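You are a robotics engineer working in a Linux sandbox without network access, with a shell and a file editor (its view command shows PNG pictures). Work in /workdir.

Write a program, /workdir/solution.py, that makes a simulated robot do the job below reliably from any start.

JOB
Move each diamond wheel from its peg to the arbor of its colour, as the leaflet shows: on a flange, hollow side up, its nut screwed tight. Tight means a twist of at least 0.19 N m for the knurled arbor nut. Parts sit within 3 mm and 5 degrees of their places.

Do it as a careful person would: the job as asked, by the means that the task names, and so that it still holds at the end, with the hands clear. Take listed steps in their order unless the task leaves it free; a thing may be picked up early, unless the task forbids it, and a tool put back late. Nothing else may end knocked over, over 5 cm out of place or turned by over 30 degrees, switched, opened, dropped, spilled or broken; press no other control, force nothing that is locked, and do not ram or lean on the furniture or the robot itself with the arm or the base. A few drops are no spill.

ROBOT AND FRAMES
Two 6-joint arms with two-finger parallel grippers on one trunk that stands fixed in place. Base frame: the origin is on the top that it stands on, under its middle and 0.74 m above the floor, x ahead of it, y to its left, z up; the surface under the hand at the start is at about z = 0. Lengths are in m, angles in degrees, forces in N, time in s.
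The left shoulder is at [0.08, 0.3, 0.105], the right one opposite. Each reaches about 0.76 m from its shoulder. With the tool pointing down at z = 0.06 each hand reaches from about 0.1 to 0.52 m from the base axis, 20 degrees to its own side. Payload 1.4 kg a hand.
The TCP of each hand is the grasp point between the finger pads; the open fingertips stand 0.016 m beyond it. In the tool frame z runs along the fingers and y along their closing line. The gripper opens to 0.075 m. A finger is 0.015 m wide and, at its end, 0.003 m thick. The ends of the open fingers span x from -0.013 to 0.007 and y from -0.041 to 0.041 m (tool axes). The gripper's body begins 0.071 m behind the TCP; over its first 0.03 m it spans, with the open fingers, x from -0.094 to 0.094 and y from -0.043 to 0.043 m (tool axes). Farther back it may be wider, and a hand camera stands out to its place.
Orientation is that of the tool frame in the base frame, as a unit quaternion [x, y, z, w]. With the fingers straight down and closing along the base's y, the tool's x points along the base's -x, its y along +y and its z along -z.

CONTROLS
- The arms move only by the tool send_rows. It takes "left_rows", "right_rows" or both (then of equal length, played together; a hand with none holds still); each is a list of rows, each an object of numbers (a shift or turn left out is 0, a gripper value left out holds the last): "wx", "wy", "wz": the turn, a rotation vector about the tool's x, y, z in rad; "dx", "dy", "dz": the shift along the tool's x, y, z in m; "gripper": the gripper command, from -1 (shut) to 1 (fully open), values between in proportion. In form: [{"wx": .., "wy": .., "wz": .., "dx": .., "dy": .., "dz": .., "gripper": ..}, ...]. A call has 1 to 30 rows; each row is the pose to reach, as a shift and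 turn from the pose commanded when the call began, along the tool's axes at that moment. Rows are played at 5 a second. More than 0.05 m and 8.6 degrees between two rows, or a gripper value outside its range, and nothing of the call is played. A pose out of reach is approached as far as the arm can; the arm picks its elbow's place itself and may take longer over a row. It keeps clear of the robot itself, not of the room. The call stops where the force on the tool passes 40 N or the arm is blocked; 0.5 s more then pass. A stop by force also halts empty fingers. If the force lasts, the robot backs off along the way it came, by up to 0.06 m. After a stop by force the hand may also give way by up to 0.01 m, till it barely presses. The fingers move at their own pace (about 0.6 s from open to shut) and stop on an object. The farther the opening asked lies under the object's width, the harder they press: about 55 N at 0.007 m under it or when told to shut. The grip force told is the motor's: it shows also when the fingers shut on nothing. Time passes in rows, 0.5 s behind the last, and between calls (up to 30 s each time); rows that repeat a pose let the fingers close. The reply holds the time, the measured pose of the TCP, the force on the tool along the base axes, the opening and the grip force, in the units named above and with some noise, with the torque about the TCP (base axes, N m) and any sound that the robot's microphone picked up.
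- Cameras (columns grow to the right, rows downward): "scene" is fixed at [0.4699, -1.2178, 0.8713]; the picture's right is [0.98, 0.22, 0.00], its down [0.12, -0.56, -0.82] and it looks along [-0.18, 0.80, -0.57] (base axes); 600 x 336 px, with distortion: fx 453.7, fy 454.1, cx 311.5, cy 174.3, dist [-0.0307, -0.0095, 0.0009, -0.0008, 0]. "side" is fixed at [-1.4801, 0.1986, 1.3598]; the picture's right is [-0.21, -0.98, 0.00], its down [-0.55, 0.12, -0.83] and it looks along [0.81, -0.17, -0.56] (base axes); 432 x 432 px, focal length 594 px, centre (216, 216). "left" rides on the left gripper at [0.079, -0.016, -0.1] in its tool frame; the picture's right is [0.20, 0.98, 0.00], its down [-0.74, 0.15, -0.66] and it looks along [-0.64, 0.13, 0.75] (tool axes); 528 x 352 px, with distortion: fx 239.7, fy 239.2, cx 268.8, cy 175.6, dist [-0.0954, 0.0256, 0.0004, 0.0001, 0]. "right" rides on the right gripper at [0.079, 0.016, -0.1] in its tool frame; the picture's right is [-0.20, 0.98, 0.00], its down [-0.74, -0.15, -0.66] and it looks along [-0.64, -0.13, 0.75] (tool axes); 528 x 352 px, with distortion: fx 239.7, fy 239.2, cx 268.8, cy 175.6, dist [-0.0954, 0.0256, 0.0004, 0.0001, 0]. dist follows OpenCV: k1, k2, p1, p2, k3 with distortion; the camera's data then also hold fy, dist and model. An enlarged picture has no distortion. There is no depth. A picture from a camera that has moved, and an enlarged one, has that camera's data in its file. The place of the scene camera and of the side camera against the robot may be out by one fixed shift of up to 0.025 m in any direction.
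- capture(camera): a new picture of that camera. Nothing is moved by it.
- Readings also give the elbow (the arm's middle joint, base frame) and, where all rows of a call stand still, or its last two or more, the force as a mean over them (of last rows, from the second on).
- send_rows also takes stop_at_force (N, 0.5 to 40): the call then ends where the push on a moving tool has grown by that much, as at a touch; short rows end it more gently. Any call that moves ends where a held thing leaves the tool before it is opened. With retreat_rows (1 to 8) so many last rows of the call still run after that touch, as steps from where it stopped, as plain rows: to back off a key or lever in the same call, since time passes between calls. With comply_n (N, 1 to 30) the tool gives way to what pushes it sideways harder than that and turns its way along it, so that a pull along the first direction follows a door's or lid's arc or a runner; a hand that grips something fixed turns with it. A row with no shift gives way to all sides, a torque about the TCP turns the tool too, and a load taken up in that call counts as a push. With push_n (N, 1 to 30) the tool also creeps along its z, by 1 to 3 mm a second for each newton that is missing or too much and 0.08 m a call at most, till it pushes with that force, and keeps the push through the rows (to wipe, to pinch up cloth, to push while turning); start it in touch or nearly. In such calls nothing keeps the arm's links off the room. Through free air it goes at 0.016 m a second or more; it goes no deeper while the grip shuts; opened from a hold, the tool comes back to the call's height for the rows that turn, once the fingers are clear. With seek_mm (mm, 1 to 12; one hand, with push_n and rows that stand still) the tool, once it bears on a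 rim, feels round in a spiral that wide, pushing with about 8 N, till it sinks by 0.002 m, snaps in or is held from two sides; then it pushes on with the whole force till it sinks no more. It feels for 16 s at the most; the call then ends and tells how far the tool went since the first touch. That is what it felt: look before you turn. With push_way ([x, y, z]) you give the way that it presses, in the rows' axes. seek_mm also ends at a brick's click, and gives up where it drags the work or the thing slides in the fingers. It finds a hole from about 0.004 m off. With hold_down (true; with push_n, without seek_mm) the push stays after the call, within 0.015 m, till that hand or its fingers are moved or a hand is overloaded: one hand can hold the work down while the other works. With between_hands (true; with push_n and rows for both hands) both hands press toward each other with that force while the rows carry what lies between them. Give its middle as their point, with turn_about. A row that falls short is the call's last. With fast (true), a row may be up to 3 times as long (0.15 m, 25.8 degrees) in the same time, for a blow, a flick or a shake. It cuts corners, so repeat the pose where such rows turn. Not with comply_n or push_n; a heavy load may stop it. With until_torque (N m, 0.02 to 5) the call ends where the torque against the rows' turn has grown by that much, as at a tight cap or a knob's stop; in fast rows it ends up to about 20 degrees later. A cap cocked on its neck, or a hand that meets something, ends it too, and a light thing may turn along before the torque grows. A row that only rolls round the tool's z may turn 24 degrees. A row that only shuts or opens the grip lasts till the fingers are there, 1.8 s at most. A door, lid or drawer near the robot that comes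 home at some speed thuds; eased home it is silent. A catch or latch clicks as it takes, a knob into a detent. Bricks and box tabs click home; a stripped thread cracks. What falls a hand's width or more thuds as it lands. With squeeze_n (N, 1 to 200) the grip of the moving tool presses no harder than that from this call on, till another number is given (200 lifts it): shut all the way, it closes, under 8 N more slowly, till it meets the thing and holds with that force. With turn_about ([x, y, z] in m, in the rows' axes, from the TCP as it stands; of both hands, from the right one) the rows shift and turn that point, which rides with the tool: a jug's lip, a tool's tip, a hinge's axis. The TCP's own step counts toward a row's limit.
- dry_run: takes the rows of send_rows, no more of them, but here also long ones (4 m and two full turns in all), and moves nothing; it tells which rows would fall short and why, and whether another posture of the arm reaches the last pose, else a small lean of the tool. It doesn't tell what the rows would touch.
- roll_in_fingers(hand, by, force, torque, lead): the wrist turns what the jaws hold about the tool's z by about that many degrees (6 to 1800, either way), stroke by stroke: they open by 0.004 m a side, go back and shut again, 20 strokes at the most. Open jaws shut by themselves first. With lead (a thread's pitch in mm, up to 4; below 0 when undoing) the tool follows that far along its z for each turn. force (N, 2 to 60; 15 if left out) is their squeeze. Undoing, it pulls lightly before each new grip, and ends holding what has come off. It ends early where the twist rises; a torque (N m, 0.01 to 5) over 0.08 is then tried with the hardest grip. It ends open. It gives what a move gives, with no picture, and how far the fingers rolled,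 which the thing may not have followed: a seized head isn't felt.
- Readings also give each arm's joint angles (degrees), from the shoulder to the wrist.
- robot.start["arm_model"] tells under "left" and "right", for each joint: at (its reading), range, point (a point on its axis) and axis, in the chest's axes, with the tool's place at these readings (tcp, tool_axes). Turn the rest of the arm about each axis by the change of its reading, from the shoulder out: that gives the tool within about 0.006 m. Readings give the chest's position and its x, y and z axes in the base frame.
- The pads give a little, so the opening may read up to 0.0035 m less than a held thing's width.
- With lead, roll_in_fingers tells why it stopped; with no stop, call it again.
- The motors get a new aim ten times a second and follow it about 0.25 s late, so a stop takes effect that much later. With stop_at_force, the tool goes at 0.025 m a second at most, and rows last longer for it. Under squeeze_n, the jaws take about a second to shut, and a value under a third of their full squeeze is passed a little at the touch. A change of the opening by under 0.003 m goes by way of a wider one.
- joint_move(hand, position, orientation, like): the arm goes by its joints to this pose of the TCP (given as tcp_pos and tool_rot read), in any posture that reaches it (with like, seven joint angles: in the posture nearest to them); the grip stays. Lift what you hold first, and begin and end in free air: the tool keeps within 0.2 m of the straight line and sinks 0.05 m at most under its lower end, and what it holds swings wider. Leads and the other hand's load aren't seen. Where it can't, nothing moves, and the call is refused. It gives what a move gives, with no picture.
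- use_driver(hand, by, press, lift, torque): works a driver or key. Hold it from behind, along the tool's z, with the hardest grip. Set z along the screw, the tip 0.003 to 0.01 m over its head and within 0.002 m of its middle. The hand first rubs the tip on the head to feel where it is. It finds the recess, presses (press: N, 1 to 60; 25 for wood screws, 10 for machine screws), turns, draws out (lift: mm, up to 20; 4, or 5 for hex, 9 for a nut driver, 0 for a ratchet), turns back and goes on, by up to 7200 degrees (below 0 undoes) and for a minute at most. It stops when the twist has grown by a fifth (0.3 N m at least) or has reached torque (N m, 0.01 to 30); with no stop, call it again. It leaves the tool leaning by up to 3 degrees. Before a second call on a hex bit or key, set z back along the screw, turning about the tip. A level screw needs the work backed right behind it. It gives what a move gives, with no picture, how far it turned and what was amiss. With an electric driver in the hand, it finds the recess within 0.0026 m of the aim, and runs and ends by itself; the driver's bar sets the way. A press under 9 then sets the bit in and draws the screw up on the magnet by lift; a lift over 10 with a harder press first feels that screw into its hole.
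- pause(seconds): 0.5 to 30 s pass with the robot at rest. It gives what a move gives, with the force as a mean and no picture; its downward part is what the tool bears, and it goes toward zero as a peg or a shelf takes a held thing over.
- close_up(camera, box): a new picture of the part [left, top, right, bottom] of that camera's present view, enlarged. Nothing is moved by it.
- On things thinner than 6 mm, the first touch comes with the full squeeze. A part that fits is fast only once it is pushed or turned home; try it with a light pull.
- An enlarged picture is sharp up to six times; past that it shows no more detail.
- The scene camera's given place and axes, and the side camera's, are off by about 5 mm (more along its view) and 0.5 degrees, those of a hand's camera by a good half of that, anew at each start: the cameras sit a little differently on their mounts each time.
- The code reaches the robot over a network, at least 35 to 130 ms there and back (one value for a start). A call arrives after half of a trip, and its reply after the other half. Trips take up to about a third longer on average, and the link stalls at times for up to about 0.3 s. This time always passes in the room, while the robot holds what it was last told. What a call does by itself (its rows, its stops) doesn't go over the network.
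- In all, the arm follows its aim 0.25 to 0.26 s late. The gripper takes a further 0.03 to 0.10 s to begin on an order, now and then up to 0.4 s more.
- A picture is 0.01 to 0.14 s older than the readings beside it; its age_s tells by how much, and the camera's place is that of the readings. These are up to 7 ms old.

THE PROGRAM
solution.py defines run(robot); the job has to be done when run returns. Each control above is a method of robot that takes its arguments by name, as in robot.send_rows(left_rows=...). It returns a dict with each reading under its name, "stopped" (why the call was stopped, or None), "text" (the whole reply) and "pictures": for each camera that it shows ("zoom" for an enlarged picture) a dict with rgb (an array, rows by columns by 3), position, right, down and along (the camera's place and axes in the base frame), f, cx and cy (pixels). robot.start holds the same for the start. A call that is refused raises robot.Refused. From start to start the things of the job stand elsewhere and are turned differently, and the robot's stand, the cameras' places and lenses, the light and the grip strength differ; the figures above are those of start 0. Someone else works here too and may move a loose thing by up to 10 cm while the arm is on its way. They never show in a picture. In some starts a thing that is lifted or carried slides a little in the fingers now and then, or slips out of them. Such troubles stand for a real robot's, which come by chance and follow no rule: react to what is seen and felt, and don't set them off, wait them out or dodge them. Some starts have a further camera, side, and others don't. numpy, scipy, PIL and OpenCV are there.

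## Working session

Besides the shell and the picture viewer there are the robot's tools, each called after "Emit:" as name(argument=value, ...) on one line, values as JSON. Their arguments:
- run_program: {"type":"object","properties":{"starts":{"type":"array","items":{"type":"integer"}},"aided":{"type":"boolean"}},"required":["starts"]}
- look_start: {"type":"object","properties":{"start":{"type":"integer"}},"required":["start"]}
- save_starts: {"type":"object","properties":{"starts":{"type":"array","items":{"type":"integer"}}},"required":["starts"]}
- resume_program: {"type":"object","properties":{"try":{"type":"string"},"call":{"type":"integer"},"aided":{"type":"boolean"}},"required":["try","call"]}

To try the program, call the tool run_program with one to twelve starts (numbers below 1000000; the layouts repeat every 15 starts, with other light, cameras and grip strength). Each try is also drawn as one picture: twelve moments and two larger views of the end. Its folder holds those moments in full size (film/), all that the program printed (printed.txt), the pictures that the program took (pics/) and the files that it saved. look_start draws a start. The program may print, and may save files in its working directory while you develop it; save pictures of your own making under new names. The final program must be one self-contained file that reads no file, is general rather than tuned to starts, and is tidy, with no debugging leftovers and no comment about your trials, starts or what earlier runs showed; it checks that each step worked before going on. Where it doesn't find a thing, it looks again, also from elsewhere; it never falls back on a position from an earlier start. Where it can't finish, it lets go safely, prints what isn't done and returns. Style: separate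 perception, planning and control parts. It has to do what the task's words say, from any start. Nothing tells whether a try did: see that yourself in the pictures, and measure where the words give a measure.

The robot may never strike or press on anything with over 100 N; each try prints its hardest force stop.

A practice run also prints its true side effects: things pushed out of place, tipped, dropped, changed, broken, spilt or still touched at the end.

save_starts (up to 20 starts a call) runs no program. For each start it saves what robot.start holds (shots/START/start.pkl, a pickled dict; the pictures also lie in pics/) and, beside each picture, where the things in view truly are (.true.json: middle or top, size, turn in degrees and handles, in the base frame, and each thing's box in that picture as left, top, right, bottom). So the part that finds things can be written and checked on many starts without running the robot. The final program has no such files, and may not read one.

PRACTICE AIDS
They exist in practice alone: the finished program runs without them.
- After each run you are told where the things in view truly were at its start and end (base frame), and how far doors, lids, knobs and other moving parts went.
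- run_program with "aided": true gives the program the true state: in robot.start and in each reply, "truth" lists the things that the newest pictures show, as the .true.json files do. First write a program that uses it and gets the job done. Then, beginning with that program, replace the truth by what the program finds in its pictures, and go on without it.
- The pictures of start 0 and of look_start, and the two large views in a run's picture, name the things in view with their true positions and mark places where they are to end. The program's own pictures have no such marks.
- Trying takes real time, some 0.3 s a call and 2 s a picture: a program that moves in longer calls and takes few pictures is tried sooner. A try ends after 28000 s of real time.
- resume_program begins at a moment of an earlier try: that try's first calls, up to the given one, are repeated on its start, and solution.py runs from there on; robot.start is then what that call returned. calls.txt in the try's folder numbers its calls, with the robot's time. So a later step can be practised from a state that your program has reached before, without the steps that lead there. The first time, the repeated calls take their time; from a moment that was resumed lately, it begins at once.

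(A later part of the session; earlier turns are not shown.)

```bash
cd /workdir && cat src/40_calibration.py src/45_eyes.py src/50_room.py
```

```text
# ------------------------------------------------- perception: where the arms truly are

class Calibration:
    """Where an arm's links truly are for what its motors read, learnt from its camera.

    The unknowns, six of each: the foot's pose, the joints' zeros, their play, their sag,
    and the camera's pose on the gripper.
    """

    USUAL = np.r_[np.zeros(12), np.array((0.17, 0.04, 0.02, 0.06, 0.12, 0.08)) * DEG,
                  np.array((0, 0.27, 0.3, 0.7, 0.4, 0)) * DEG, np.zeros(6)]
    DOUBT = np.r_[np.array((0.6, 0.6, 1.5)) * DEG, np.array((18, 18, 9)) * MM,
                  np.array((0.2, 0.7, 0.7, 2.5, 2.5, 2.5)) * DEG, np.full(6, 0.08 * DEG),
                  np.full(6, 0.3 * DEG), np.full(3, 0.2 * DEG), np.full(3, 2 * MM)]
    UNMODELLED = spread(0.12 * DEG, 0.4 * MM)

    def __init__(self, foot, mount):
        self.foot, self.mount = foot, mount
        self.values, self.cov = self.USUAL.copy(), np.diag(self.DOUBT ** 2)
        self.sightings = []          # (motor readings, sense, evidence); no readings: a look at the fingers
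        self.latest = np.eye(4)      # what the newest picture showed beyond the model

    @staticmethod
    def sag(joints):
        slopes = np.cumsum(joints[..., 1:4], -1)
        side = np.sin(joints[..., 4:5]) * np.cos(slopes[..., 2:])
        return np.concatenate([0 * side, np.sin(slopes - (0, 0.24, 0)), side, 0 * side], -1)

    def joints(self, reading, sense, values=None):
        """The joints behind their play; sense is the way that each motor last turned."""
        return reading - (self.values if values is None else values)[..., 12:18] * sense

    def links(self, joints, values=None):
        foot = self.latest @ self.foot if values is None else self.foot
        values = self.values if values is None else values
        bent = joints + values[..., 6:12] + values[..., 18:24] * self.sag(joints)
        return [foot @ pose(values[..., :3], values[..., 3:6]) @ link for link in link_poses(bent)]

    def tool(self, joints):
        return self.links(joints)[-1]

    def lens(self, values=None):
        """The camera's pose in the tool's frame."""
        return nudge(self.mount, (self.values if values is None else values)[..., 24:])

    def joints_for(self, tool):
        bent = solve_joints(inverse(self.latest @ self.foot @ pose(self.values[:3], self.values[3:6])) @ tool)
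        joints = bent - self.values[6:12]
        return joints - self.values[18:24] * self.sag(joints - self.values[18:24] * self.sag(joints))

    def cameras(self, reading, sense):
        """The camera's pose under the present unknowns, and its slopes along each of them."""
        values = self.values + np.vstack([np.zeros(30), 1e-5 * np.eye(30)])
        poses = self.lens(values)
        if reading is not None:
            poses = self.links(self.joints(reading, sense, values), values)[-1] @ poses
        return poses[0], gap(poses[0], poses[1:]).T / 1e-5

    def expect(self, reading, sense):
        """The camera's pose and its covariance."""
        camera, slope = self.cameras(reading, sense)
        return camera, slope @ self.cov @ slope.T + self.UNMODELLED

    def learn(self, reading, sense, evidence):
        blur = inverse(np.eye(6) + evidence.information @ self.UNMODELLED)
        self.sightings.append((reading, sense, Evidence(evidence.camera, blur @ evidence.information, blur @ evidence.pull)))
        for _ in range(3 if len(self.sightings) < 16 else 1):
            information, pull = np.diag(self.DOUBT ** -2.0), (self.USUAL - self.values) / self.DOUBT ** 2
            for *motors, (seen, weight, push) in self.sightings:
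                camera, slope = self.cameras(*motors)
                miss = gap(camera, seen)
                surprise = miss @ inverse(np.eye(6) + weight @ slope @ self.cov @ slope.T) @ weight @ miss
                trust = 1 / (1 + max(surprise, 0) / 25)
                information += trust * slope.T @ weight @ slope
                pull += trust * slope.T @ (weight @ miss + push)
            self.cov = inverse(information)
            self.values = self.values + self.cov @ pull
        if reading is not None:
            self.latest = evidence.camera @ inverse(self.cameras(reading, sense)[0])

# ---------------------------------------------------------------- perception: looking

MET, SURE = 0.42, 0.52               # shares of its edges that must show: of an expected thing, and of a new one
LOOSE = spread((0.3 * DEG, 0.3 * DEG, 0), (8 * MM, 8 * MM, 0.3 * MM))
SEATED = spread((0.3 * DEG, 0.3 * DEG, 0), (0.8 * MM, 0.8 * MM, 0.3 * MM))
ASKEW = spread(8 * DEG, 5 * MM)


def is_seen(fit, body, least=MET):
    return fit.count[body] >= 20 and fit.support[body] >= least


def zoom_box(view, points):
    """A part of a view, of the same proportions, that holds points of the camera's frame."""
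    pixels = np.clip(view.project(points), 0, view.size)
    low, high = pixels.min(0), pixels.max(0)
    size = view.size * np.clip(((high - low) / view.size).max(), 1 / 5, 0.7)
    corner = np.clip((low + high - size) / 2, 0, view.size - size)
    return np.r_[corner, corner + size].astype(int).tolist()


def ball_round(centre, radius):
    return centre + radius * np.vstack([np.roll(circle(8), k, 1) for k in range(3)])


def well_shown(camera, points):
    """Which points a hand's camera sees steeply enough, and clear of its gripper."""
    seen = local(camera, points)
    x, y, z = seen.T
    return (abs(x) < 0.9 * z) & (y > -0.6 * z) & (y < -0.1 * z) & (length(seen) < 2.2 * camera[2, 3])


class Eyes:
    """Takes pictures, and keeps the room and the arms' calibrations true to them."""

    def __init__(self, robot, room, arms):
        self.robot, self.room, self.arms = robot, room, arms

    def enlarge(self, name, shot, points):
        """The shot with an enlargement round some points of the room."""
        whole = shot.views[0]
        box = zoom_box(whole, local(shot.camera, points))
        view = View(self.robot.close_up(camera=name, box=box)["pictures"]["zoom"], whole.balance)
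        for blocker in whole.blockers:
            view.block(blocker)
        return shot._replace(views=[whole, view])

    def capture(self, name, camera, cov):
        view = View(self.robot.capture(camera=name)["pictures"][name])
        for arm in self.arms:
            centres, radii = arm.balls()
            for centre, radius in list(zip(centres, radii))[:6 if arm.name == name else None]:
                view.block(local(camera, ball_round(centre, radius)))
        return Shot([view], camera, cov)

    def look(self, arm, focus=None):
        """A shot from a hand, with its camera set right by the fixtures and seated parts in it."""
        shot = self.capture(arm.name, *arm.model.expect(arm.reading, arm.sense))
        for hull in gripper_hulls(arm.opening):
            shot.views[0].block(local(arm.model.lens(), hull))
        if focus is not None:
            shot = self.enlarge(arm.name, shot, focus)
        arm.model.latest = np.eye(4)
        arm.track_load()
        bodies = self.room.bodies()
        marks = self.room.fixtures + [part for part in self.room.parts if part.seat and part.kind != "nut"]
        doubt = np.sqrt(np.trace(shot.cov[3:, 3:]) + 0.2 ** 2 * np.trace(shot.cov[:3, :3]))
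        unsure = doubt > 5 * MM
        camera = align_by_paint(shot.views[0], shot.camera, shot.cov, bodies) if unsure and not arm.load else shot.camera
        for reach in (np.clip(3 * doubt, 3 * MM, 7 * MM), 10 * MM):
            fit = fit_scene(shot.views, camera, 4 * shot.cov, bodies, reach, marks)
            seen = [body for body in marks if is_seen(fit, body)]
            if sum(body.colour is not None for body in seen) > unsure:
                fit = fit_scene(shot.views, fit.camera, 4 * shot.cov, bodies, 1.5 * MM, seen)
                arm.model.learn(arm.reading, arm.sense, fit.evidence)
                arm.track_load()
                return Shot(shot.views, fit.camera, fit.camera_cov)
        return shot

    def study_fingers(self, arm):
        """Learn from the fingertips' outlines how the camera sits on the gripper."""
        whole = View(self.robot.capture(camera=arm.name)["pictures"][arm.name])
        shot = Shot([whole], *arm.model.expect(None, None))
        shot = self.enlarge(arm.name, shot, ball_round(0 * UP, arm.opening / 2 + 0.02))
        fingers = Body("fingers", finger_shape(arm.opening), shift())
        fit = fit_scene(shot.views, shot.camera, shot.cov + spread(0, MM), [fingers], 6 * MM)
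        if is_seen(fit, fingers, 0.65):
            arm.model.learn(None, None, fit.evidence)
        return is_seen(fit, fingers, 0.65)

    def best_fit(self, shot, part, guesses, cov, reach=4 * MM):
        """The support and pose of the best fit of one part, from guesses at its pose."""
        trial = Body(part.kind, part.shape, None, part.colour, cov)
        trial.held = part.held
        bodies = [body for body in self.room.bodies() if body is not part] + [trial]
        best = 0, part.pose
        for trial.pose in guesses:
            fit = fit_scene(shot.views, shot.camera, spread(0, 0), bodies, reach, [trial])
            best = max(best, (fit.support[trial] * min(fit.count[trial] / 40, 1), fit.poses[trial]), key=lambda b: b[0])
            if best[0] > 0.65:
                break
        return best

    def measure(self, arm, part):
        """Look closely at a part where it is believed to lie. Tells whether it is there."""
        shot = self.look(arm, ball_round(part.middle, part.shape.radius + 0.022))
        sway = np.sqrt(np.diag(shot.cov[3:, 3:] + 0.15 ** 2 * shot.cov[:3, :3]))
        guesses = [part.pose] + slide_match(shot, part, [part.pose], 20 * MM)
        support, found = self.best_fit(shot, part, guesses, part.cov + spread(0, sway))
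        if support >= MET:
            self.room.place(part, found)
        else:
            self.room.lose(part)
        return support >= MET

    def measure_load(self, arm, focus=()):
        """See how the held part sits in the fingers. Tells whether it was seen."""
        part, hold = arm.load
        arm.track_load()
        shot = self.look(arm, np.vstack([ball_round(part.middle, part.shape.radius + 0.012), *focus]))
        tool = shot.camera @ inverse(arm.model.lens())
        axes = np.kron(np.eye(2), tool[:3, :3])
        cov = axes @ spread(np.array((1.5, 3, 1.5)) * DEG, np.array((5, 1.5, 5)) * MM) @ axes.T
        slips = [shift()] + [hinge(1, turn * DEG, (x * MM, 0, z * MM)) for turn in (0, 15, -15)
                             for x, z in ((0, 6), (7, 2), (-7, 2), (0, -4), (0, 12))]
        support, found = self.best_fit(shot, part, [tool @ slip @ hold for slip in slips], cov, 5 * MM)
        if support >= MET:
            part.pose, arm.load = found, (part, inverse(tool) @ found)
        return support >= MET

    def identify(self, shot, part, spot):
        """The support and pose of a part that shows at a spot, whichever way it lies."""
        eye, frames = shot.camera[:3, 3], []
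        for turn, height in resting_poses(part):
            middle = eye + (spot - eye) * (eye[2] - height - self.room.ground(spot)) / (eye[2] - spot[2])
            frames.append(shift(*middle) @ turn @ shift(z=-part.shape.height / 2))
        level = self.best_fit(shot, part, slide_match(shot, part, frames[:1], 20 * MM), spread(0, (5 * MM, 5 * MM, 0)))
        if level[0] > 0.65:
            return level
        askew = self.best_fit(shot, part, slide_match(shot, part, frames[1:], 15 * MM)[:3], ASKEW)
        return askew if askew[0] > level[0] + 0.15 else level

    def search(self, name, shot):
        """Look for the missing parts in a shot: on the arbors and pegs, then wherever one may show."""
        room, spots = self.room, {}
        for part in list(room.missing):
            seats = [shift(z=THREAD_TOP if part.kind == "nut" else SEATS[part.kind]) @ arbor.pose
                     for arbor in room.arbors if not room.on(arbor, part.kind)]
            seats += [shift(z=PEG_SEAT) @ peg.pose for peg in room.pegs if not room.on(peg, "wheel")]
            seats = [seat for seat in seats if part.pose is not None and length((seat[:3, 3] - part.at)[:2]) < 0.04]
            support, found = self.best_fit(shot, part, seats, SEATED)
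            if (part.kind, part.colour) not in spots:
                likely = np.reshape(likely_spots(shot, part), (-1, 3))
                free = (room.distance(likely + 8 * MM * UP) > 2 * MM) & room.in_sight(likely + 8 * MM * UP, shot.camera[:3, 3])
                spots[part.kind, part.colour] = list(likely[free][:4])
            while support < SURE and spots[part.kind, part.colour]:
                spot = spots[part.kind, part.colour].pop(0)
                if all(length((spot - other.middle)[:2]) > 0.03 for other in room.parts):
                    close = self.enlarge(name, shot, ball_round(spot, part.shape.radius + 0.025))
                    support, found = self.identify(close, part, spot)
                    support *= room.distance(carry(found, [UP * part.shape.height / 2]))[0] > 3 * MM
            if support >= SURE:
                room.place(part, found)

# ------------------------------------------------------------------ planning: the room

# Boxes (middle, half size): the arbor plate, the feed rack, and the neighbouring workplace.
BLOCKS = np.array([[(0, 0, 0), (0.2, 0.055, 0.012)], [(0, PEG_ROW, 0), (0.2, 0.04, 0.008)],
                   [(0.44, 0.03, 0), (0.06, 0.06, 0.027)], [(0.9, 0.1, 0), (0.4, 0.17, 0.095)],
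                   [(0.9, 0.36, 0), (0.39, 0.14, 0.28)]])
POLE = [((-0.035, 0, 0), (-0.035, 0, 0.06), 0.052), ((-0.035, 0, 0.06), (-0.17, 0, 0.62), 0.03)]


def rod_distance(points, a, b, radius):
    along = np.clip((points - a) @ (b - a) / ((b - a) @ (b - a)), 0, 1)
    return length(points - a - along[..., None] * (b - a)) - radius


class Room:
    """What is known of the fixtures, the parts and all else that is in the way."""

    def __init__(self, stand):
        self.stand = stand           # the pose of the robot's base frame
        self.arbors = [Body("arbor", ARBOR, shift((i - 1) * PITCH), c) for i, c in enumerate(ARBOR_COLOURS)]
        self.pegs = [Body("peg", PEG, shift(i * PITCH, PEG_ROW)) for i in (-1, 0, 1)]
        self.fixtures = self.arbors + self.pegs + [Body("plate", PLATES, shift())]
        self.parts, self.missing, self.leaflets = [], [], []

    def bodies(self):
        return self.fixtures + self.parts

    def all_of(self, kind):
        return [part for part in self.parts if part.kind == kind]

    def on(self, arbor, kind):
        return next((part for part in self.all_of(kind) if part.seat is arbor), None)

    def post_in(self, part):
        """The arbor or peg that goes through a part's bore."""
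        return next((post for post in self.arbors + self.pegs if length((part.at - post.at)[:2]) < 5 * MM), None)

    def place(self, part, frame):
        """Note where a part was seen, and whether it sits there as it should."""
        part.pose, part.held, part.seat = frame, False, None
        if part in self.missing:
            self.missing.remove(part)
            self.parts.append(part)
        post, level = self.post_in(part), lean(frame) < 4 * DEG
        above = part.at[2] - (PEG_SEAT if post in self.pegs else SEATS[part.kind])
        if post and level and -2.5 * MM < above < (8 if part.kind == "nut" else 2.5) * MM:
            if post in self.pegs or (part.colour in (None, post.colour) and not self.on(post, part.kind)):
                part.seat = post
        part.cov = SEATED if part.seat else LOOSE if level else ASKEW

    def lose(self, part):
        part.held, part.seat = False, None
        self.parts.remove(part)
        self.missing.append(part)

    def distance(self, points, ignore=()):
        """How far points are from the nearest thing that stands on the bench."""
        best = WALL_Y - points[..., 1]
        for middle, half in BLOCKS:
            best = np.minimum(best, corner_distance(abs(points - middle) - half))
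        for frame in self.leaflets:
            inside = local(frame, points)
            beyond = np.concatenate([abs(inside) - LEAFLET_SIZE, local(LEAFLET_FACE, inside)[..., 2:]], -1)
            best = np.minimum(best, beyond.max(-1) - 3 * MM)
        inside = local(self.stand, points)
        for a, b, radius in POLE:
            best = np.minimum(best, rod_distance(inside, np.array(a), np.array(b), radius))
        foot = np.stack([inside[..., 0] - 0.06, abs(inside[..., 1]) - 0.3, inside[..., 2]], -1)
        best = np.minimum(best, corner_distance(abs(foot) - (0.04, 0.102, 0.012)))
        best = np.minimum(best, rod_distance(foot, 0 * UP, 0.1 * UP, 0.055))
        low = points[..., 2] < 0.15
        nearest, points = best[low], points[low]
        for body in self.arbors + self.pegs + self.parts:
            near = (abs(points[:, :2] - body.at[:2]) < 0.1).all(1)
            if near.any() and not body.held and body not in ignore:
                nearest[near] = np.minimum(nearest[near], body.shape.distance(local(body.pose, points[near])))
        best[low] = nearest
        return best

    @staticmethod
    def ground(point):
        """The height of the bench, or of the plate on it, under a point."""
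        return max([0] + [half[2] for middle, half in BLOCKS[:2] if (abs(point - middle) < half)[:2].all()])

    def in_sight(self, points, eye):
        """Which points no known thing hides from the eye."""
        steps = np.linspace(0.02, 0.6, 20)[:, None, None]
        rays = points + np.minimum(steps, length(eye - points)[:, None]) * unit(eye - points)
        seen = (self.distance(rays, self.bodies()) > 0).all(0)
        for body in self.bodies():
            seen &= ~body.shape.hides(local(body.pose, points), local(body.pose, eye), 3 * MM)
        return seen
```

```bash
cd /workdir && cat src/55_motion.py src/60_grips.py src/70_arm.py
```

```text
# ------------------------------------------------------------------- planning: motions

# Balls (x, y, z, radius) in millimetres that cover a finger, from its inner face, and the gripper.
FINGER_BALLS = np.array([(x, y, z, r) for z, y, r, xs in (
    (13.3, 1.5, 2.2, (-4, 0, 4.3)), (6, 2, 3.5, (-9, -3, 3.5)), (-4, 2.5, 5, (-15, -6, 2.5)),
    (-17, 4, 7.5, (-26, -13, 1)), (-34, 8, 12, (-40, -21, -2)), (-56, 11, 18, (-58, -32, -7))) for x in xs])
PALM_BALLS = np.array([(x, y, -94, 33) for x in (-70, -28) for y in (-32, 0, 32)]
                      + [(-44, 0, -128, 40), (-44, 0, -166, 46), (5, 0, -118, 18), (45, 0, -112, 18)])
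CLEAR = 12 * MM                      # kept free round the arm while it travels
CRUISE = 58 * MM                     # above anything that lies loose on the bench


def spaced(corners, step):
    """Joints along a chain of corners, at most that far apart."""
    parts = [np.linspace(a, b, 2 + int(abs(b - a).max() / step))[1:] for a, b in zip(corners, corners[1:])]
    return np.vstack([corners[0]] + parts)


def travel(a, b):
    """Roughly how far the hand goes between two postures."""
    return length((a - b) * (0.35, 0.3, 0.25, 0.15, 0.12, 0.05))


def cheapest_way(cost):
    """The nodes from the first to the second of a graph; none if they are not joined."""
    reached, before = dijkstra(cost, indices=1, return_predecessors=True)
    way = [0] if np.isfinite(reached[0]) else []
    while way and way[-1] != 1:
        way.append(before[way[-1]])
    return way


class Mover:
    """Finds free postures and routes for one arm."""

    def __init__(self, room, model):
        self.room, self.model = room, model
        self.other_arm = np.zeros((0, 3)), np.zeros(0)

    def hand_balls(self, opening, load=None):
        """Centres in the tool's frame and radii; load is a held part with its pose in that frame."""
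        balls = [FINGER_BALLS * (1, side, 1, 1) * MM + (0, side * opening / 2, 0, 0) for side in (1, -1)]
        balls += [PALM_BALLS * MM, np.r_[carry(self.model.mount, (0, 0, -0.012)), 0.026]]
        for _, radius, bottom, top in load[0].shape.tubes if load else ():
            skin = np.vstack([circle(12) * radius + UP * bottom, circle(12) * radius + UP * top,
                              circle(4) * radius / 2 + UP * bottom])
            balls.append(np.c_[carry(load[1], skin), np.zeros(len(skin))])
        balls = np.vstack(balls)
        return balls[:, :3], balls[:, 3]

    def balls(self, joints, hand):
        """Balls that cover the arm in the room; those of the hand come last."""
        links = self.model.links(joints)
        shoulder, elbow, wrist, knuckle = (link[..., :3, 3] for link in links[1:5])
        crook = elbow - 0.06 * links[2][..., :3, 0]
        motor = knuckle - 0.055 * links[3][..., :3, 0]
        rods = (shoulder, elbow, (0.3, 0.55, 0.8, 1)), (crook, wrist, (0.1, 0.35, 0.6, 0.8, 1)), (wrist, motor, (1,))
        arm = np.stack([a + t * (b - a) for a, b, along in rods for t in along], -2)
        held = hand[0] @ np.swapaxes(links[5][..., :3, :3], -1, -2) + links[5][..., None, :3, 3]
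        return np.concatenate([arm, held], -2), np.r_[np.full(arm.shape[-2], 0.048), hand[1]]

    def clearance(self, joints, hand, ignore=(), bench=0.0):
        """For each posture, the least room round the arm; the bench counts as lower by that much."""
        centres, radii = self.balls(joints, hand)
        room = np.minimum(self.room.distance(centres, ignore), centres[..., 2] + bench)
        others, sizes = self.other_arm
        near = length(others - centres.reshape(-1, 3)[::len(radii) // 3, None]).min(0, initial=9) < 0.35
        for centre, size in zip(others[near], sizes[near]):
            room = np.minimum(room, length(centres - centre) - size - 0.015)
        own = length(centres[..., 10:, None, :] - centres[..., None, :3, :]).min(-1) - 0.05
        room[..., 10:] = np.minimum(room[..., 10:], own)
        return (room - radii)[..., 1:].min(-1)

    def lifted(self, joints):
        """Postures with the hand raised from this one."""
        tool = self.model.tool(joints)
        across = self.model.links(joints)[1][:3, 1]
        tries = [nudge(tool, np.r_[-tilt * DEG * across, 0, 0, rise])
                 for rise in (0.025, 0.05, 0.085) for tilt in (0, 10, 22)]
        return self.model.joints_for(np.array(tries))

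    def route(self, start, goal, hand, ignore=()):
        """Corners of a short way between two postures that keeps clear and high, or None."""
        random = np.random.default_rng(0)
        ends = np.vstack([self.lifted(start), self.lifted(goal)])
        ends = np.vstack([start, goal, ends[joint_room(ends) > 2 * DEG]])
        mix = random.random((220, 1))
        more = ends[random.integers(len(ends), size=220)] * mix + ends[random.integers(len(ends), size=220)] * (1 - mix)
        more += random.normal((0, -8, 0, -6, 0, 0), (12, 12, 12, 12, 5, 25), (220, 6)) * DEG * 2 * random.random((220, 1))
        more = more[joint_room(more) > 2 * DEG]
        nodes = np.vstack([ends, more[self.clearance(more, hand, ignore) > 2 * CLEAR]])
        tight = np.minimum(self.clearance(nodes[:2], hand, ignore), CLEAR) - 1.5 * MM
        cost = travel(nodes[:, None], nodes) + 0.03
        checked = np.zeros(cost.shape, bool)
        for patience in range(200, 0, -1):
            way = cheapest_way(cost)
            legs = [(a, b) for a, b in zip(way, way[1:]) if not checked[a, b]]
            if not legs or (patience < 170 and cheapest_way(np.where(checked, cost, np.inf))):
                break
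            for a, b in legs:
                checked[a, b] = checked[b, a] = True
                cost[a, b] = cost[b, a] = cost[a, b] + self.toll(nodes[[a, b]], nodes[:2], tight, hand, ignore)
        way = cheapest_way(np.where(checked, cost, np.inf))
        return nodes[way] if way else None

    def toll(self, leg, ends, tight, hand, ignore):
        """The extra cost of a leg for going low or near things; the route's ends may be tight."""
        joints = spaced(leg, 2 * DEG)
        room = self.clearance(joints, hand, ignore)
        needed = np.minimum((tight + 0.25 * travel(joints[:, None], ends)).min(1), CLEAR)
        if (room < needed).any():
            return np.inf
        centres, radii = self.balls(joints, hand)
        low = (centres[..., 2] - radii).min(-1) < CRUISE
        sideways = length(np.diff(centres[:, 10, :2], axis=0))
        return sideways @ (4 * low[1:] + 3 * np.clip(2 - room[1:] / CLEAR, 0, 1))

    def rest_posture(self):
        """A high, folded posture that faces away from the arbors."""
        postures = np.array([(swing, -30, 75, 80, 0, 0) for swing in range(-60, 61, 15)]) * DEG
        room = np.minimum(self.clearance(postures, self.hand_balls(FULL_OPENING)), 0.06)
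        return postures[np.argmax(20 * room + length(self.model.tool(postures)[:, :2, 3]) - 0.1 * abs(postures[:, 0]))]

    def viewpoint(self, points, weights, random):
        """A free posture from which the hand's camera sees much of some points, from a new angle."""
        postures = random.uniform((-100, -25, 50, 35, -40, -105), (100, 50, 120, 84, 40, 105), (1500, 6)) * DEG
        tools = self.model.tool(postures)
        postures = postures[(abs(tools[:, 2, 3] - 0.21) < 0.08) & (tools[:, 2, 2] < -0.6)]
        postures = postures[self.clearance(postures, self.hand_balls(FULL_OPENING)) > 0.045]
        cameras = self.model.tool(postures) @ self.model.lens()
        shown = np.array([well_shown(camera, points) for camera in cameras])
        earlier = np.array([reading for reading, *_ in self.model.sightings if reading is not None]).reshape(-1, 6)
        novelty = 0.3 + length(postures[:, None, 3:] - earlier[-4:, 3:]).min(1, initial=1)
        best = np.argsort(-novelty * (shown @ weights))[:8]
        gains = [novelty[i] * weights[shown[i]] @ self.room.in_sight(points[shown[i]], cameras[i, :3, 3]) for i in best]
        return postures[best[np.argmax(gains)]]

# --------------------------------------------------------------------- planning: grips

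Grip = namedtuple("Grip", "hold width opening tilt")     # hold: the part's pose in the tool's frame
Reach = namedtuple("Reach", "cost grip place opening joints")
Goal = namedtuple("Goal", "pose rise arbor")
Transfer = namedtuple("Transfer", "cost arm pick goal")
MOUNTING_TILT = 31 * DEG
PICK_RISE = 32 * MM
HOVER = 13 * MM                      # of a held part over a stud


def grips_of(part):
    """The ways to hold a part, with the tool tilted about its closing line."""
    most = 130 if part.kind == "nut" else 55
    grips = []
    for tilt in np.arange(-most, most + 1, 5) * DEG:
        if part.kind == "wheel":
            touches = [((0, side * 34, 20.5), (-2, 0, 8), 7, 24) for side in (1, -1)]
        elif part.kind == "flange":
            touches = [((0, 0, 3 + 6.2 * abs(np.sin(tilt)) + 4.8 * np.cos(tilt)), (0, 0, 10.5), 50, 75)]
        else:
            touches = [((0, 0, 35), (0, 0, 4), 38, 62)]
        grips += [Grip(hinge(1, np.pi + tilt, np.array(pad) * MM) @ shift(*-np.array(spot) * MM), width * MM, opening * MM, tilt)
                  for spot, pad, width, opening in touches]
    return sorted(grips, key=lambda grip: abs(grip.tilt))


def reaches(mover, grip, place, rise, ignore=(), spare=2 * MM):
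    """The ways for the hand to come straight down on a part at a place, best first.

    The part is round, so that any turn of it about its own axis will do.
    """
    places = place @ hinge(2, np.arange(0, 360, 7.5) * DEG)
    tools = places @ inverse(grip.hold)
    steps = np.array([shift(z=height) for height in np.linspace(0, rise, 3)])
    joints = mover.model.joints_for(steps @ tools[:, None])
    slack = joint_room(joints).min(1)
    usable = np.flatnonzero((slack > 2.5 * DEG) & (tools[:, 2, 2] < -0.4) & (abs(tools[:, 2, 1]) < 0.45))
    found = {}
    for share in (0.4, 0.65, 1):
        opening = grip.width + share * (grip.opening - grip.width)
        room = mover.clearance(joints[usable], mover.hand_balls(opening), ignore, 8 * MM).min(1) if len(usable) else usable
        for i, free in zip(usable, room):
            cost = (3 * (1 + tools[i, 2, 2]) + 0.5 * abs(grip.tilt) + 4 * abs(tools[i, 2, 1]) + 0.1 * joints[i, 0, 5] ** 2
                    + max(0, 1 - slack[i] / (8 * DEG)) + 2 * max(0, 1 - free / (10 * MM)) + (1 - share) ** 2 * 2)
            if free > spare and cost < found.get(i, (np.inf,))[0]:
                found[i] = Reach(cost, grip, places[i], opening, joints[i, -1])
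        usable = usable[room > spare]
    return sorted(found.values(), key=lambda reach: reach.cost)


def best_picks(mover, part, place, most_tilt=np.pi):
    """The best way to take a part with each grip that is not much worse than the best."""
    picks = []
    for grip in grips_of(part):
        least = 0.5 * abs(grip.tilt) + 3 * (1 - np.cos(abs(grip.tilt) - lean(place)))
        if abs(grip.tilt) <= most_tilt and least < min([3] + [pick.cost + 0.3 for pick in picks]):
            picks += reaches(mover, grip, place, PICK_RISE, [part])[:1]
    return sorted(picks, key=lambda pick: pick.cost)


def arbor_goal(part, arbor):
    """Where a part is let go on an arbor, and from how far above it comes."""
    height = THREAD_TOP if part.kind == "nut" else SEATS[part.kind]
    return Goal(shift(z=height) @ arbor.pose, STUD_TOP + HOVER - height, arbor)


def plan_direct(arm, part, place, goal):
    """The best way for an arm to bring a part from a place to an arbor, or None."""
    options = [Transfer(pick.cost + put.cost, arm, pick, goal)
               for pick in best_picks(arm.mover, part, place, MOUNTING_TILT)[:5]
               for put in reaches(arm.mover, pick.grip, goal.pose, goal.rise, [part])[:1]]
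    return min(options, key=lambda option: option.cost, default=None)


def free_spots(room, part, arms):
    """Free places on the bench that are handy for all those arms, the handiest first."""
    spots = level_grid((-0.42, -0.24), (0.34, 0.26), 0, 0.02).reshape(-1, 3)
    free = np.min([room.distance(spots + UP * z, [part]) for z in (5 * MM, 35 * MM)], 0) - part.shape.radius
    cost = sum((length(spots - arm.model.foot[:3, 3]) - 0.3) ** 2 for arm in arms)
    cost += 0.03 * length(spots - part.at) - 0.3 * np.minimum(free, 0.06)
    chosen = []
    for i in np.argsort(cost):
        if free[i] > 0.025 and len(chosen) < 12 and all(length(spots[i] - spot) > 0.06 for spot in chosen):
            chosen.append(spots[i])
    return chosen


def plan_transfer(room, arms, part, arbor):
    """The next move of a part on its way to an arbor: straight there, or to a handier place.

    The first arm is the one that works at the arbors.
    """
    goal = arbor_goal(part, arbor)
    direct = plan_direct(arms[0], part, part.pose, goal)
    if direct:
        return direct
    picks = [(pick.cost + 1.5 * rank, arm, pick) for rank, arm in enumerate(arms)
             for pick in best_picks(arm.mover, part, part.pose)[:4]]
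    lying = [hinge(2, heading * DEG) @ hinge(0, np.pi / 2, (0, 0.022, part.shape.radius)) for heading in range(0, 360, 45)]
    for turns in ([shift()], lying) if part.kind == "nut" and lean(part.pose) > 2 else ([shift()],):
        for cost, arm, pick in sorted(picks, key=lambda option: option[0]):
            for spot, turn in itertools.product(free_spots(room, part, {arm, arms[0]}), turns):
                stop = Goal(shift(*spot) @ turn, PICK_RISE, None)
                if reaches(arm.mover, pick.grip, stop.pose, stop.rise, [part]):
                    if turns is lying or plan_direct(arms[0], part, stop.pose, goal):
                        return Transfer(cost, arm, pick, stop)
    return plan_direct(arms[1], part, part.pose, goal)


def plan_stroke(mover, nut, arbor):
    """A grip on a seated nut, and its turns from the start of the longest stroke to its end."""
    best = []
    for grip in grips_of(nut)[:7]:
        ways = sorted(reaches(mover, grip, shift(z=SEATS["nut"]) @ arbor.pose, 8 * MM, [nut]), key=lambda way: way.joints[5])
        breaks = [i for i in range(1, len(ways)) if ways[i].joints[5] - ways[i - 1].joints[5] > 12 * DEG]
        for first, last in zip([0] + breaks, breaks + [len(ways)]):
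            best = max(best, ways[first:last], key=len)
        if len(best) >= 20:
            break
    spare = max(0, len(best) - 27) // 2
    return best[spare:len(best) - spare]

# ------------------------------------------------------------------- control: the arms

class Arm:
    """One arm: its readings, and moves that allow for the friction in its joints."""

    def __init__(self, robot, name, room):
        self.robot, self.name = robot, name
        mount = inverse(tool_reading(robot.start, name)) @ camera_pose(robot.start["pictures"][name])
        self.model = Calibration(room.stand @ FEET[name], mount)
        self.mover = Mover(room, self.model)
        # How far each motor's command leads the joint while it turns down, and up.
        self.lead = np.array([(-0.5, -1.25, -1.2, -1.3, -0.95, -0.8), (0.5, 1.05, 1.0, 1.4, 0.95, 0.8)]) * DEG
        self.load = None             # the held part and its pose in the tool's frame
        self.grip = None             # the grip with which it was taken
        self.sense = np.zeros(6)
        self.read(robot.start)
        self.command, self.in_step = self.reading, False

    def read(self, reply):
        self.reading = solve_joints(inverse(FEET[self.name]) @ tool_reading(reply, self.name))
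        self.opening = reply[f"{self.name}_gripper_width"]
        self.twist = np.dot(reply[f"{self.name}_moment"], tool_reading(reply, self.name)[:3, 2])
        return reply

    @property
    def joints(self):
        return self.model.joints(self.reading, self.sense)

    @property
    def tool(self):
        return self.model.tool(self.joints)

    def balls(self):
        return self.mover.balls(self.joints, self.mover.hand_balls(self.opening))

    def holds(self):
        return self.opening > self.grip.width / 2

    def track_load(self):
        if self.load:
            self.load[0].pose = self.tool @ self.load[1]

    def relax(self):
        """Command the posture that the arm is in, so that rows have a known start."""
        joints = np.clip(self.reading, JOINT_LOW, JOINT_HIGH)
        tool = FEET[self.name] @ link_poses(joints)[-1]
        angles = joints / DEG * ((-1, 1, 1, 1, -1, -1) if self.name == "left" else 1) + (0, 0, 0, 0, 90, 0)
        self.read(self.robot.joint_move(
            hand=self.name, position=tool[:3, 3].tolist(), like=np.insert(angles, 2, 0).tolist(),
            orientation=Rotation.from_matrix(tool[:3, :3]).as_quat().tolist()))
        self.command, self.in_step = joints, True

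    def play(self, commands, opening=None, **options):
        """Send the motors through commanded postures. Gives why the arm stopped early, or None."""
        if not self.in_step:
            self.relax()
        commands = np.clip([self.command, *commands], JOINT_LOW, JOINT_HIGH)
        tools = link_poses(commands)[-1]
        steps = gap(tools[:-1], tools[1:])
        pieces = 1 + np.maximum(length(steps[:, :3]) / (8 * DEG), length(steps[:, 3:]) / 0.045).astype(int)
        commands = np.vstack([np.linspace(a, b, n + 1)[1:] for a, b, n in zip(commands, commands[1:], pieces)])
        grip = {} if opening is None else {"gripper": float(np.clip(2 * opening / FULL_OPENING - 1, -1, 1))}
        for batch in np.array_split(commands, -(-len(commands) // 30)):
            moves = gap(np.eye(4), inverse(link_poses(self.command)[-1]) @ link_poses(batch)[-1])
            rows = [dict(zip(("wx", "wy", "wz", "dx", "dy", "dz"), move.tolist()), **grip) for move in moves]
            reply = self.read(self.robot.send_rows(**{f"{self.name}_rows": rows}, **options))
            self.command = batch[-1]
            if reply["stopped"] or "out of reach" in reply["text"]:
                self.in_step = False
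                return reply["stopped"] or "out of reach"
        return None

    def paced(self, corners, stride):
        """Postures for rows along a chain of corners, gently started and ended."""
        path = spaced([self.joints, *corners], 0.5 * DEG)
        tools = self.model.tool(path)
        steps = gap(tools[:-1], tools[1:])
        covered = np.r_[0, np.cumsum(np.maximum(length(steps[:, 3:]), 0.25 * length(steps[:, :3])) + 1e-9)]
        ramp = np.arange(1, 4 + int(covered[-1] / stride))
        pace = np.cumsum(np.minimum(np.minimum(ramp / 2, ramp[::-1] / 4), 1))
        return np.stack([np.interp(covered[-1] * pace / pace[-1], covered, joint) for joint in path.T], -1)

    def follow(self, corners, stride, opening=None, free=True, **options):
        """Go through postures, each joint led by what its friction takes, and come to rest.

        Where the move is free of contact, what it misses by corrects the leads.
        """
        resting = self.lead.mean(0)
        joints, sense, commands = self.joints, np.zeros(6), []
        for wanted in self.paced(corners, stride):
            turning = abs(wanted - joints) > 0.08 * DEG
            sense, joints = np.where(turning, np.sign(wanted - joints), sense), np.where(turning, wanted, joints)
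            commands.append(joints + np.choose(sense.astype(int) + 1, (self.lead[0], resting, self.lead[1])))
        before = self.reading
        stopped = self.play(commands + commands[-1:] * 3 + [joints + resting], opening, **options)
        self.sense = np.where((sense != 0) & (abs(self.reading - before) > 0.15 * DEG), sense, self.sense)
        if stopped and not options:
            raise Setback(f"the {self.name} arm was stopped: {stopped}")
        if free and not stopped:
            miss = np.clip(joints - self.joints, -0.8 * DEG, 0.8 * DEG)
            self.lead += np.array([sense < 0, sense > 0]) * miss * np.where(abs(self.reading - before) < DEG, 1, 0.6)

    def travel_to(self, joints, opening=None, ignore=()):
        hand = self.mover.hand_balls(max(self.opening, opening or 0), self.load)
        route = self.mover.route(self.joints, joints, hand, ignore)
        if route is None:
            raise Setback(f"the {self.name} arm finds no free way")
        self.follow(route[1:], 0.035, opening)

    def slide_to(self, tool, opening=None, free=True):
        """Take the tool along a straight line."""
        line = nudge(self.tool, np.linspace(0, 1, 9)[1:, None] * gap(self.tool, tool))
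        joints = self.model.joints_for(line)
        if joint_room(joints[-1]) < -2 * DEG:
            raise Setback(f"the {self.name} arm cannot reach")
        self.follow(joints, 0.009, opening, free)

    def swings(self, point):
        """How a point of the tool's frame moves with each joint."""
        return (self.model.tool(self.joints + 1e-4 * np.eye(6)) @ np.r_[point, 1] - self.tool @ np.r_[point, 1])[:, :3] / 1e-4

    def trim(self, point, target, across, along):
        """Bring a point of the tool's frame to a target: across by the wrist, up or down by the shoulder."""
        used = [1, 3, 4]
        for _ in range(8):
            swings = self.swings(point)[used]
            turns = np.linalg.solve(swings.T, target - carry(self.tool, point))
            turns *= abs(turns) * length(swings) > (along, across, across)
            if not turns.any():
                return True
            self.follow([self.joints + np.clip(turns, -3 * DEG, 3 * DEG) @ np.eye(6)[used]], 0.005)
        return False

    def set_jaws(self, opening, **options):
        self.play([self.command] * (5 if options else 2), opening, **options)
```

```bash
cd /workdir && cat src/80_job.py
```

```text
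# ----------------------------------------------------------------- control: the skills

def upright_at(arm, point, wanted=UP):
    """The tool's pose that puts the held part's foot at a point, with its axis as wanted."""
    part = arm.tool @ arm.load[1]
    part = nudge(part, np.r_[np.cross(part[:3, 2], wanted), point - part[:3, 3]])
    return part @ inverse(arm.load[1])


class Skills:
    """What one hand does with a part: take it, put it down, set it on an arbor, screw it tight."""

    def __init__(self, room, eyes, arm):
        self.room, self.eyes, self.arm = room, eyes, arm

    def rise(self, height):
        self.arm.slide_to(shift(z=height) @ self.arm.tool, free=False)

    def take(self, part, pick):
        """Take a part as planned. Tells whether it still lay as the plan has it."""
        arm = self.arm
        arm.travel_to(pick.joints, pick.opening)
        if not self.eyes.measure(arm, part):
            return False
        turn, moved = np.cross(pick.place[:3, 2], part.pose[:3, 2]), part.at - pick.place[:3, 3]
        tool = nudge(pick.place, np.r_[turn, moved]) @ inverse(pick.grip.hold)
        if length(moved) > 6 * MM or length(turn) > 6 * DEG:
            return False
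        pads = np.array((0, 0, 0.01))
        arm.trim(pads, carry(tool, pads) + UP * PICK_RISE, 2.5 * MM, 12 * MM)
        arm.slide_to(shift(z=2.5 * MM) @ tool)
        arm.trim(pads, carry(tool, pads), 1.2 * MM, 1.3 * MM)
        if length(carry(arm.tool, pads) - carry(tool, pads)) > 5 * MM:
            raise Setback(f"the fingers did not get round the {part}")
        arm.set_jaws(0, squeeze_n=200)
        if abs(arm.opening - pick.grip.width) > 4 * MM:
            arm.set_jaws(pick.opening)
            raise Setback(f"the fingers did not close on the {part}")
        hold = inverse(arm.tool) @ part.pose
        hold = nudge(hold, np.r_[np.cross(hold[:3, 2], hold[:3, 2] * (1, 0, 1)), 0, pick.grip.hold[1, 3] - hold[1, 3], 0])
        post = self.room.post_in(part)
        part.held, part.seat, arm.load, arm.grip = True, None, (part, hold), pick.grip
        self.rise(max(PICK_RISE, post.shape.height + HOVER - part.at[2] if post else 0))
        return True

    def see_load(self, goal):
        part = self.arm.load[0]
        if not self.arm.holds():
            raise Setback(f"the {part} slipped out of the fingers")
        focus = [ball_round(goal.arbor.at + UP * 0.02, 0.04)] if goal.arbor else []
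        if not self.eyes.measure_load(self.arm, focus):
            raise Setback(f"the {part} does not show clearly in the fingers")

    def put(self, goal):
        """Carry the held part to a goal, let it go there and see that it stays."""
        arm, part = self.arm, self.arm.load[0]
        for _ in range(3):
            hold = arm.load[1]
            ways = reaches(arm.mover, arm.grip._replace(hold=hold), goal.pose, goal.rise, spare=0)
            if not ways:
                raise Setback(f"the {part} cannot be put down as it is held")
            arm.travel_to(ways[0].joints)
            self.see_load(goal)
            if length(gap(hold, arm.load[1]) * (0.05, 0.05, 0.05, 1, 1, 1)) < 8 * MM:
                break
        if goal.arbor:
            self.thread_on(goal)
        self.lower(goal)
        arm.set_jaws(ways[0].opening)
        arm.load = None
        self.room.place(part, goal.pose)
        if part.kind != "nut" or not goal.arbor:
            self.rise(goal.rise)
        if not self.eyes.measure(arm, part) or part.seat is not goal.arbor:
            raise Setback(f"the {part} did not come to rest as it should")

    def thread_on(self, goal):
        """Bring the held part's bore over the stud and down until the stud is inside."""
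        arm, top = self.arm, goal.arbor.at + UP * STUD_TOP
        for _ in range(3):
            arm.slide_to(upright_at(arm, top + UP * 6 * MM))
            self.see_load(goal)
            mouth = arm.load[1][:3, 3]
            sinking = arm.swings(mouth)[1]
            arm.trim(mouth, top + sinking * 4 * MM / sinking[2], 0.6 * MM, 2 * MM)
            drop = (carry(arm.tool, mouth) - top)[2] + 7 * MM
            pressed = arm.joints - np.eye(6)[1] * drop / sinking[2]
            arm.follow([pressed], 3 * MM, free=False)
            for radius in (1.2 * MM, 2.5 * MM, 0):
                if carry(arm.tool, mouth)[2] < top[2] - 4.5 * MM:
                    return
                if radius:
                    rocking = circle(8)[:, :2] * radius / length(arm.swings(mouth)[3:5]) @ np.eye(6)[3:5]
                    arm.follow([pressed, *(pressed + rocking), pressed], radius * 0.6, free=False)
            self.rise(HOVER)
        raise Setback(f"the {arm.load[0]} did not go over the stud")

    def lower(self, goal):
        """Let the held part down until it is on its seat, or all but."""
        arm, foot = self.arm, goal.pose[:3, 3]
        for press in (0, 2 * MM, 4 * MM):
            arm.slide_to(upright_at(arm, foot - UP * press, goal.pose[:3, 2]), free=False)
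            if (arm.tool @ arm.load[1])[2, 3] < foot[2] + 1.5 * MM:
                break

    def screw(self, nut):
        """Run a nut down its thread stroke by stroke, until it is on the wheel and stands the twist."""
        arm, arbor = self.arm, nut.seat
        ways = plan_stroke(arm.mover, nut, arbor)
        if len(ways) < 6:
            raise Setback("the hand has no room to turn the nut")
        hold, middle = ways[0].grip.hold, len(ways) // 2
        opening = ways[0].grip.width + 18 * MM

        def postures(height):
            return arm.model.joints_for(np.array([shift(z=height - SEATS["nut"]) @ way.place @ inverse(hold) for way in ways]))

        def take_hold(index, height, squeeze):
            stroke = postures(height + MM)
            here = np.argmin(abs(stroke[:, 5] - arm.joints[5]))
            arm.follow(stroke[np.linspace(here, index, abs(here - index) + 1).round().astype(int)], 0.033)
            arm.trim(hold[:3, 3], arbor.at + UP * (height + MM), 1.8 * MM, 2.5 * MM)
            arm.set_jaws(0, squeeze_n=squeeze)
            if abs(arm.opening - ways[0].grip.width) > 4 * MM:
                arm.set_jaws(opening)
                raise Setback("the fingers did not close on the nut")

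        if length(arm.tool[:3, 3] - carry(nut.pose, UP * 0.04)) > 0.012:
            above = reaches(arm.mover, ways[0].grip, nut.pose, PICK_RISE, [nut])
            if not above:
                raise Setback("the hand has no room above the nut")
            arm.travel_to(above[0].joints, opening)
            arm.slide_to(above[0].place @ inverse(hold))
        arm.set_jaws(opening)
        height = np.clip(nut.at[2], SEATS["nut"], THREAD_TOP)
        advance = THREAD_LEAD * (len(ways) - 1) / 48
        for _ in range(int(10 * MM / advance)):
            take_hold(0, height, TURNING_SQUEEZE)
            height = max(height - advance, SEATS["nut"])
            arm.follow(postures(height - 1.5 * MM), 0.033, free=False)
            resisted = -arm.twist > 0.2
            arm.set_jaws(opening)
            if resisted:
                take_hold(middle - 1, height, 200)
                twist = self.test_twist(arbor)
                arm.set_jaws(opening)
                if twist > PROOF_TWIST:
                    break
        else:
            twist = 0
        self.rise(PICK_RISE)
        if not self.eyes.measure(arm, nut) or nut.seat is not arbor or nut.at[2] > SEATS["nut"] + 2.5 * MM:
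            raise Setback("the nut did not come down on the wheel")
        if twist <= PROOF_TWIST:
            raise Setback("the nut did not get tight")
        nut.tight = True

    def test_twist(self, arbor):
        """Turn the held nut a little farther. Gives the twist that it stood."""
        arm = self.arm
        tool, offset = arm.tool, arm.command - arm.joints
        for turn in np.arange(4, 21, 2) * DEG:
            turned = arbor.pose @ hinge(2, -turn) @ inverse(arbor.pose) @ tool
            arm.play([arm.model.joints_for(turned) + offset] * 3)
            if -arm.twist > PROOF_TWIST:
                break
        return -arm.twist


TURNING_SQUEEZE = 25                 # N: the pads slip on the knurl before the thread takes harm
PROOF_TWIST = 0.55                   # N m as read: the 0.19 asked for, the wrist's friction and a margin


# -------------------------------------------------------------------- control: the job

def first_look(robot, pictures):
    """The room as some pictures show it, or None where the station does not show in them."""
    views = {name: View(picture) for name, picture in pictures.items()}
    cameras = {name: camera_pose(picture) for name, picture in pictures.items()}
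    plate = find_plate(views.values(), cameras.values())
    if plate is None:
        return None
    room = Room(inverse(plate))
    shots = {name: Shot([views[name]], room.stand @ cameras[name], spread((3 if name in FEET else 1) * DEG, 19 * MM))
             for name in views}
    for peg, colour in zip(room.pegs, wheel_order(shots.values())):
        room.missing.append(Body("wheel", WHEEL, None, colour))
        room.place(room.missing[0], shift(z=PEG_SEAT) @ peg.pose)
    room.missing = [Body(kind, SHAPES[kind], None) for kind in ("nut", "flange") for _ in room.arbors]
    aligned = {}
    for name, shot in shots.items():
        camera = align_by_paint(views[name], shot.camera, shot.cov, room.bodies())
        fit = fit_scene(shot.views, camera, shot.cov, room.bodies(), 5 * MM)
        if sum(is_seen(fit, body) for body in room.bodies() if body.colour is not None) >= 2:
            aligned[name] = Shot(shot.views, fit.camera, fit.camera_cov)
    leaflet = find_leaflet([shot for name, shot in aligned.items() if name != "side"])
    if leaflet is None:
        return None
    room.leaflets = [leaflet]
    room.aligned = aligned
    return room


class Job:
    """The whole job: look round, then flanges, wheels and nuts, each step tried again if it fails."""

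    def __init__(self, robot, room):
        self.robot, self.room = robot, room
        self.arms = sorted((Arm(robot, name, room) for name in FEET), key=lambda arm: length(arm.model.foot[:2, 3]))
        self.eyes = Eyes(robot, room, self.arms)
        self.random = np.random.default_rng(0)
        self.working, self.awake = None, []
        self.setbacks = Counter()

    def use(self, arm):
        """Make an arm the working one: the other goes to rest, and this one gets to know itself."""
        other = next(each for each in self.arms if each is not arm)
        if self.working is not arm:
            other.mover.other_arm = arm.balls()
            other.travel_to(other.mover.rest_posture())
            arm.mover.other_arm = other.balls()
            other.mover.other_arm = arm.mover.balls(arm.mover.rest_posture(), arm.mover.hand_balls(FULL_OPENING))
            self.working = arm
        if arm not in self.awake:
            self.wake(arm)
        return Skills(self.room, self.eyes, arm)

    def wake(self, arm):
        """Look at the station and at the fingers from several postures, to learn the arm's errors."""
        marks = np.array([post.at + UP * 0.075 for post in self.room.arbors + self.room.pegs])
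        views = fingers = 0
        for turn in range(10):
            arm.travel_to(arm.mover.viewpoint(marks, np.ones(len(marks)), self.random), (0.045, 0.025, 0.06)[turn % 3])
            known = len(arm.model.sightings)
            shot = self.eyes.look(arm)
            if len(arm.model.sightings) > known:
                views += 1
                self.eyes.search(arm.name, shot)
            fingers += fingers < 3 and self.eyes.study_fingers(arm)
            if views >= 4 and (fingers >= 3 or turn >= 6):
                self.awake.append(arm)
                return
        raise Setback(f"the {arm.name} hand's camera does not see the station")

    def survey(self, enough):
        """Look over the bench, from one place after another, until enough has been found."""
        room, arm = self.room, self.working
        cells = level_grid((-0.48, -0.3), (0.44, 0.38), 0.02, 0.03).reshape(-1, 3)
        cells = cells[room.distance(cells) > 5 * MM]
        weights = sum(np.exp(-(length(cells - (0, 0.05, 0)) / 0.45) ** 2) if part.pose is None
                      else 0.1 + 10 * np.exp(-(length((cells - part.at)[:, :2]) / 0.11) ** 2) for part in room.missing)
        for turn in range(16):
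            if enough():
                return
            if turn in (8, 12):
                arm = self.use(next(each for each in self.arms if each is not arm)).arm
            arm.travel_to(arm.mover.viewpoint(cells, weights, self.random))
            shot = self.eyes.look(arm)
            self.eyes.search(arm.name, shot)
            weights = weights * np.where(well_shown(shot.camera, cells) & room.in_sight(cells, shot.camera[:3, 3]), 0.1, 1)

    def choices(self, kind):
        """Pairs of a loose part and an arbor that is ready for it, the most promising first."""
        room, below = self.room, list(SHAPES)[:list(SHAPES).index(kind)]
        arbors = [a for a in room.arbors if not room.on(a, kind) and all(room.on(a, lower) for lower in below)]
        pairs = [(part, arbor) for part in room.all_of(kind) for arbor in arbors
                 if part.seat not in room.arbors and part.colour in (None, arbor.colour)]
        foot = self.arms[0].model.foot[:3, 3]
        return sorted(pairs, key=lambda pair: (self.setbacks[pair[0]], length(pair[0].at - foot), -length(pair[1].at - foot)))

    def step(self, kind):
        """One piece of work towards having that kind of part on every arbor."""
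        room = self.room
        for nut in room.all_of("nut") if kind == "nut" else ():
            if nut.seat in room.arbors and not nut.tight and self.setbacks[nut] < 8:
                self.setbacks[nut] += 1
                return self.use(self.arms[0]).screw(nut)
        if any(part.kind == kind for part in room.missing) and (self.setbacks[kind] < 2 or not self.choices(kind)):
            self.survey(lambda: all(part.kind != kind for part in room.missing))
            self.setbacks[kind] += any(part.kind == kind for part in room.missing)
        for part, arbor in self.choices(kind):
            transfer = plan_transfer(room, self.arms, part, arbor)
            if transfer and transfer.arm not in self.awake:
                return self.use(transfer.arm)
            if transfer:
                skills = self.use(transfer.arm)
                self.setbacks[part] += 1
                if skills.take(part, transfer.pick):
                    skills.put(transfer.goal)
                self.setbacks[part] -= 1
                return None
        raise Setback(f"no {kind} can be brought to its arbor")

    def recover(self):
        """After a setback: put down what is still held, and get the hand clear."""
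        arm = self.working
        if arm is None:
            return
        skills = Skills(self.room, self.eyes, arm)
        if arm.load and not arm.holds():
            arm.track_load()
            self.room.lose(arm.load[0])
            arm.load = None
        if arm.tool[2, 3] < 0.11:
            skills.rise(PICK_RISE)
        for spot in free_spots(self.room, arm.load[0], [arm]) if arm.load else ():
            goal = Goal(shift(*spot), PICK_RISE, None)
            if reaches(arm.mover, arm.grip._replace(hold=arm.load[1]), goal.pose, goal.rise):
                return skills.put(goal)

    def undone(self, kind):
        return [arbor for arbor in self.room.arbors
                if not self.room.on(arbor, kind) or (kind == "nut" and not self.room.on(arbor, kind).tight)]

    def attempt(self, action, *arguments):
        for _ in range(3):
            try:
                return action(*arguments)
            except (Setback, self.robot.Refused) as trouble:
                print(f"Setback: {trouble}.")
                action, arguments = self.recover, ()

    def work(self):
        self.attempt(self.use, self.arms[0])
        self.attempt(self.survey, lambda: not self.room.missing)
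        for kind in SHAPES:
            for _ in range(24):
                if not self.undone(kind) or self.setbacks[kind] > 2:
                    break
                self.attempt(self.step, kind)
        self.attempt(lambda: self.working.travel_to(self.working.mover.rest_posture()))
        for kind in SHAPES:
            for arbor in self.undone(kind):
                print(f"Not done: the {kind} of the {arbor}.")


def run(robot):
    room = first_look(robot, robot.start["pictures"])
    Job(robot, room).work()
```

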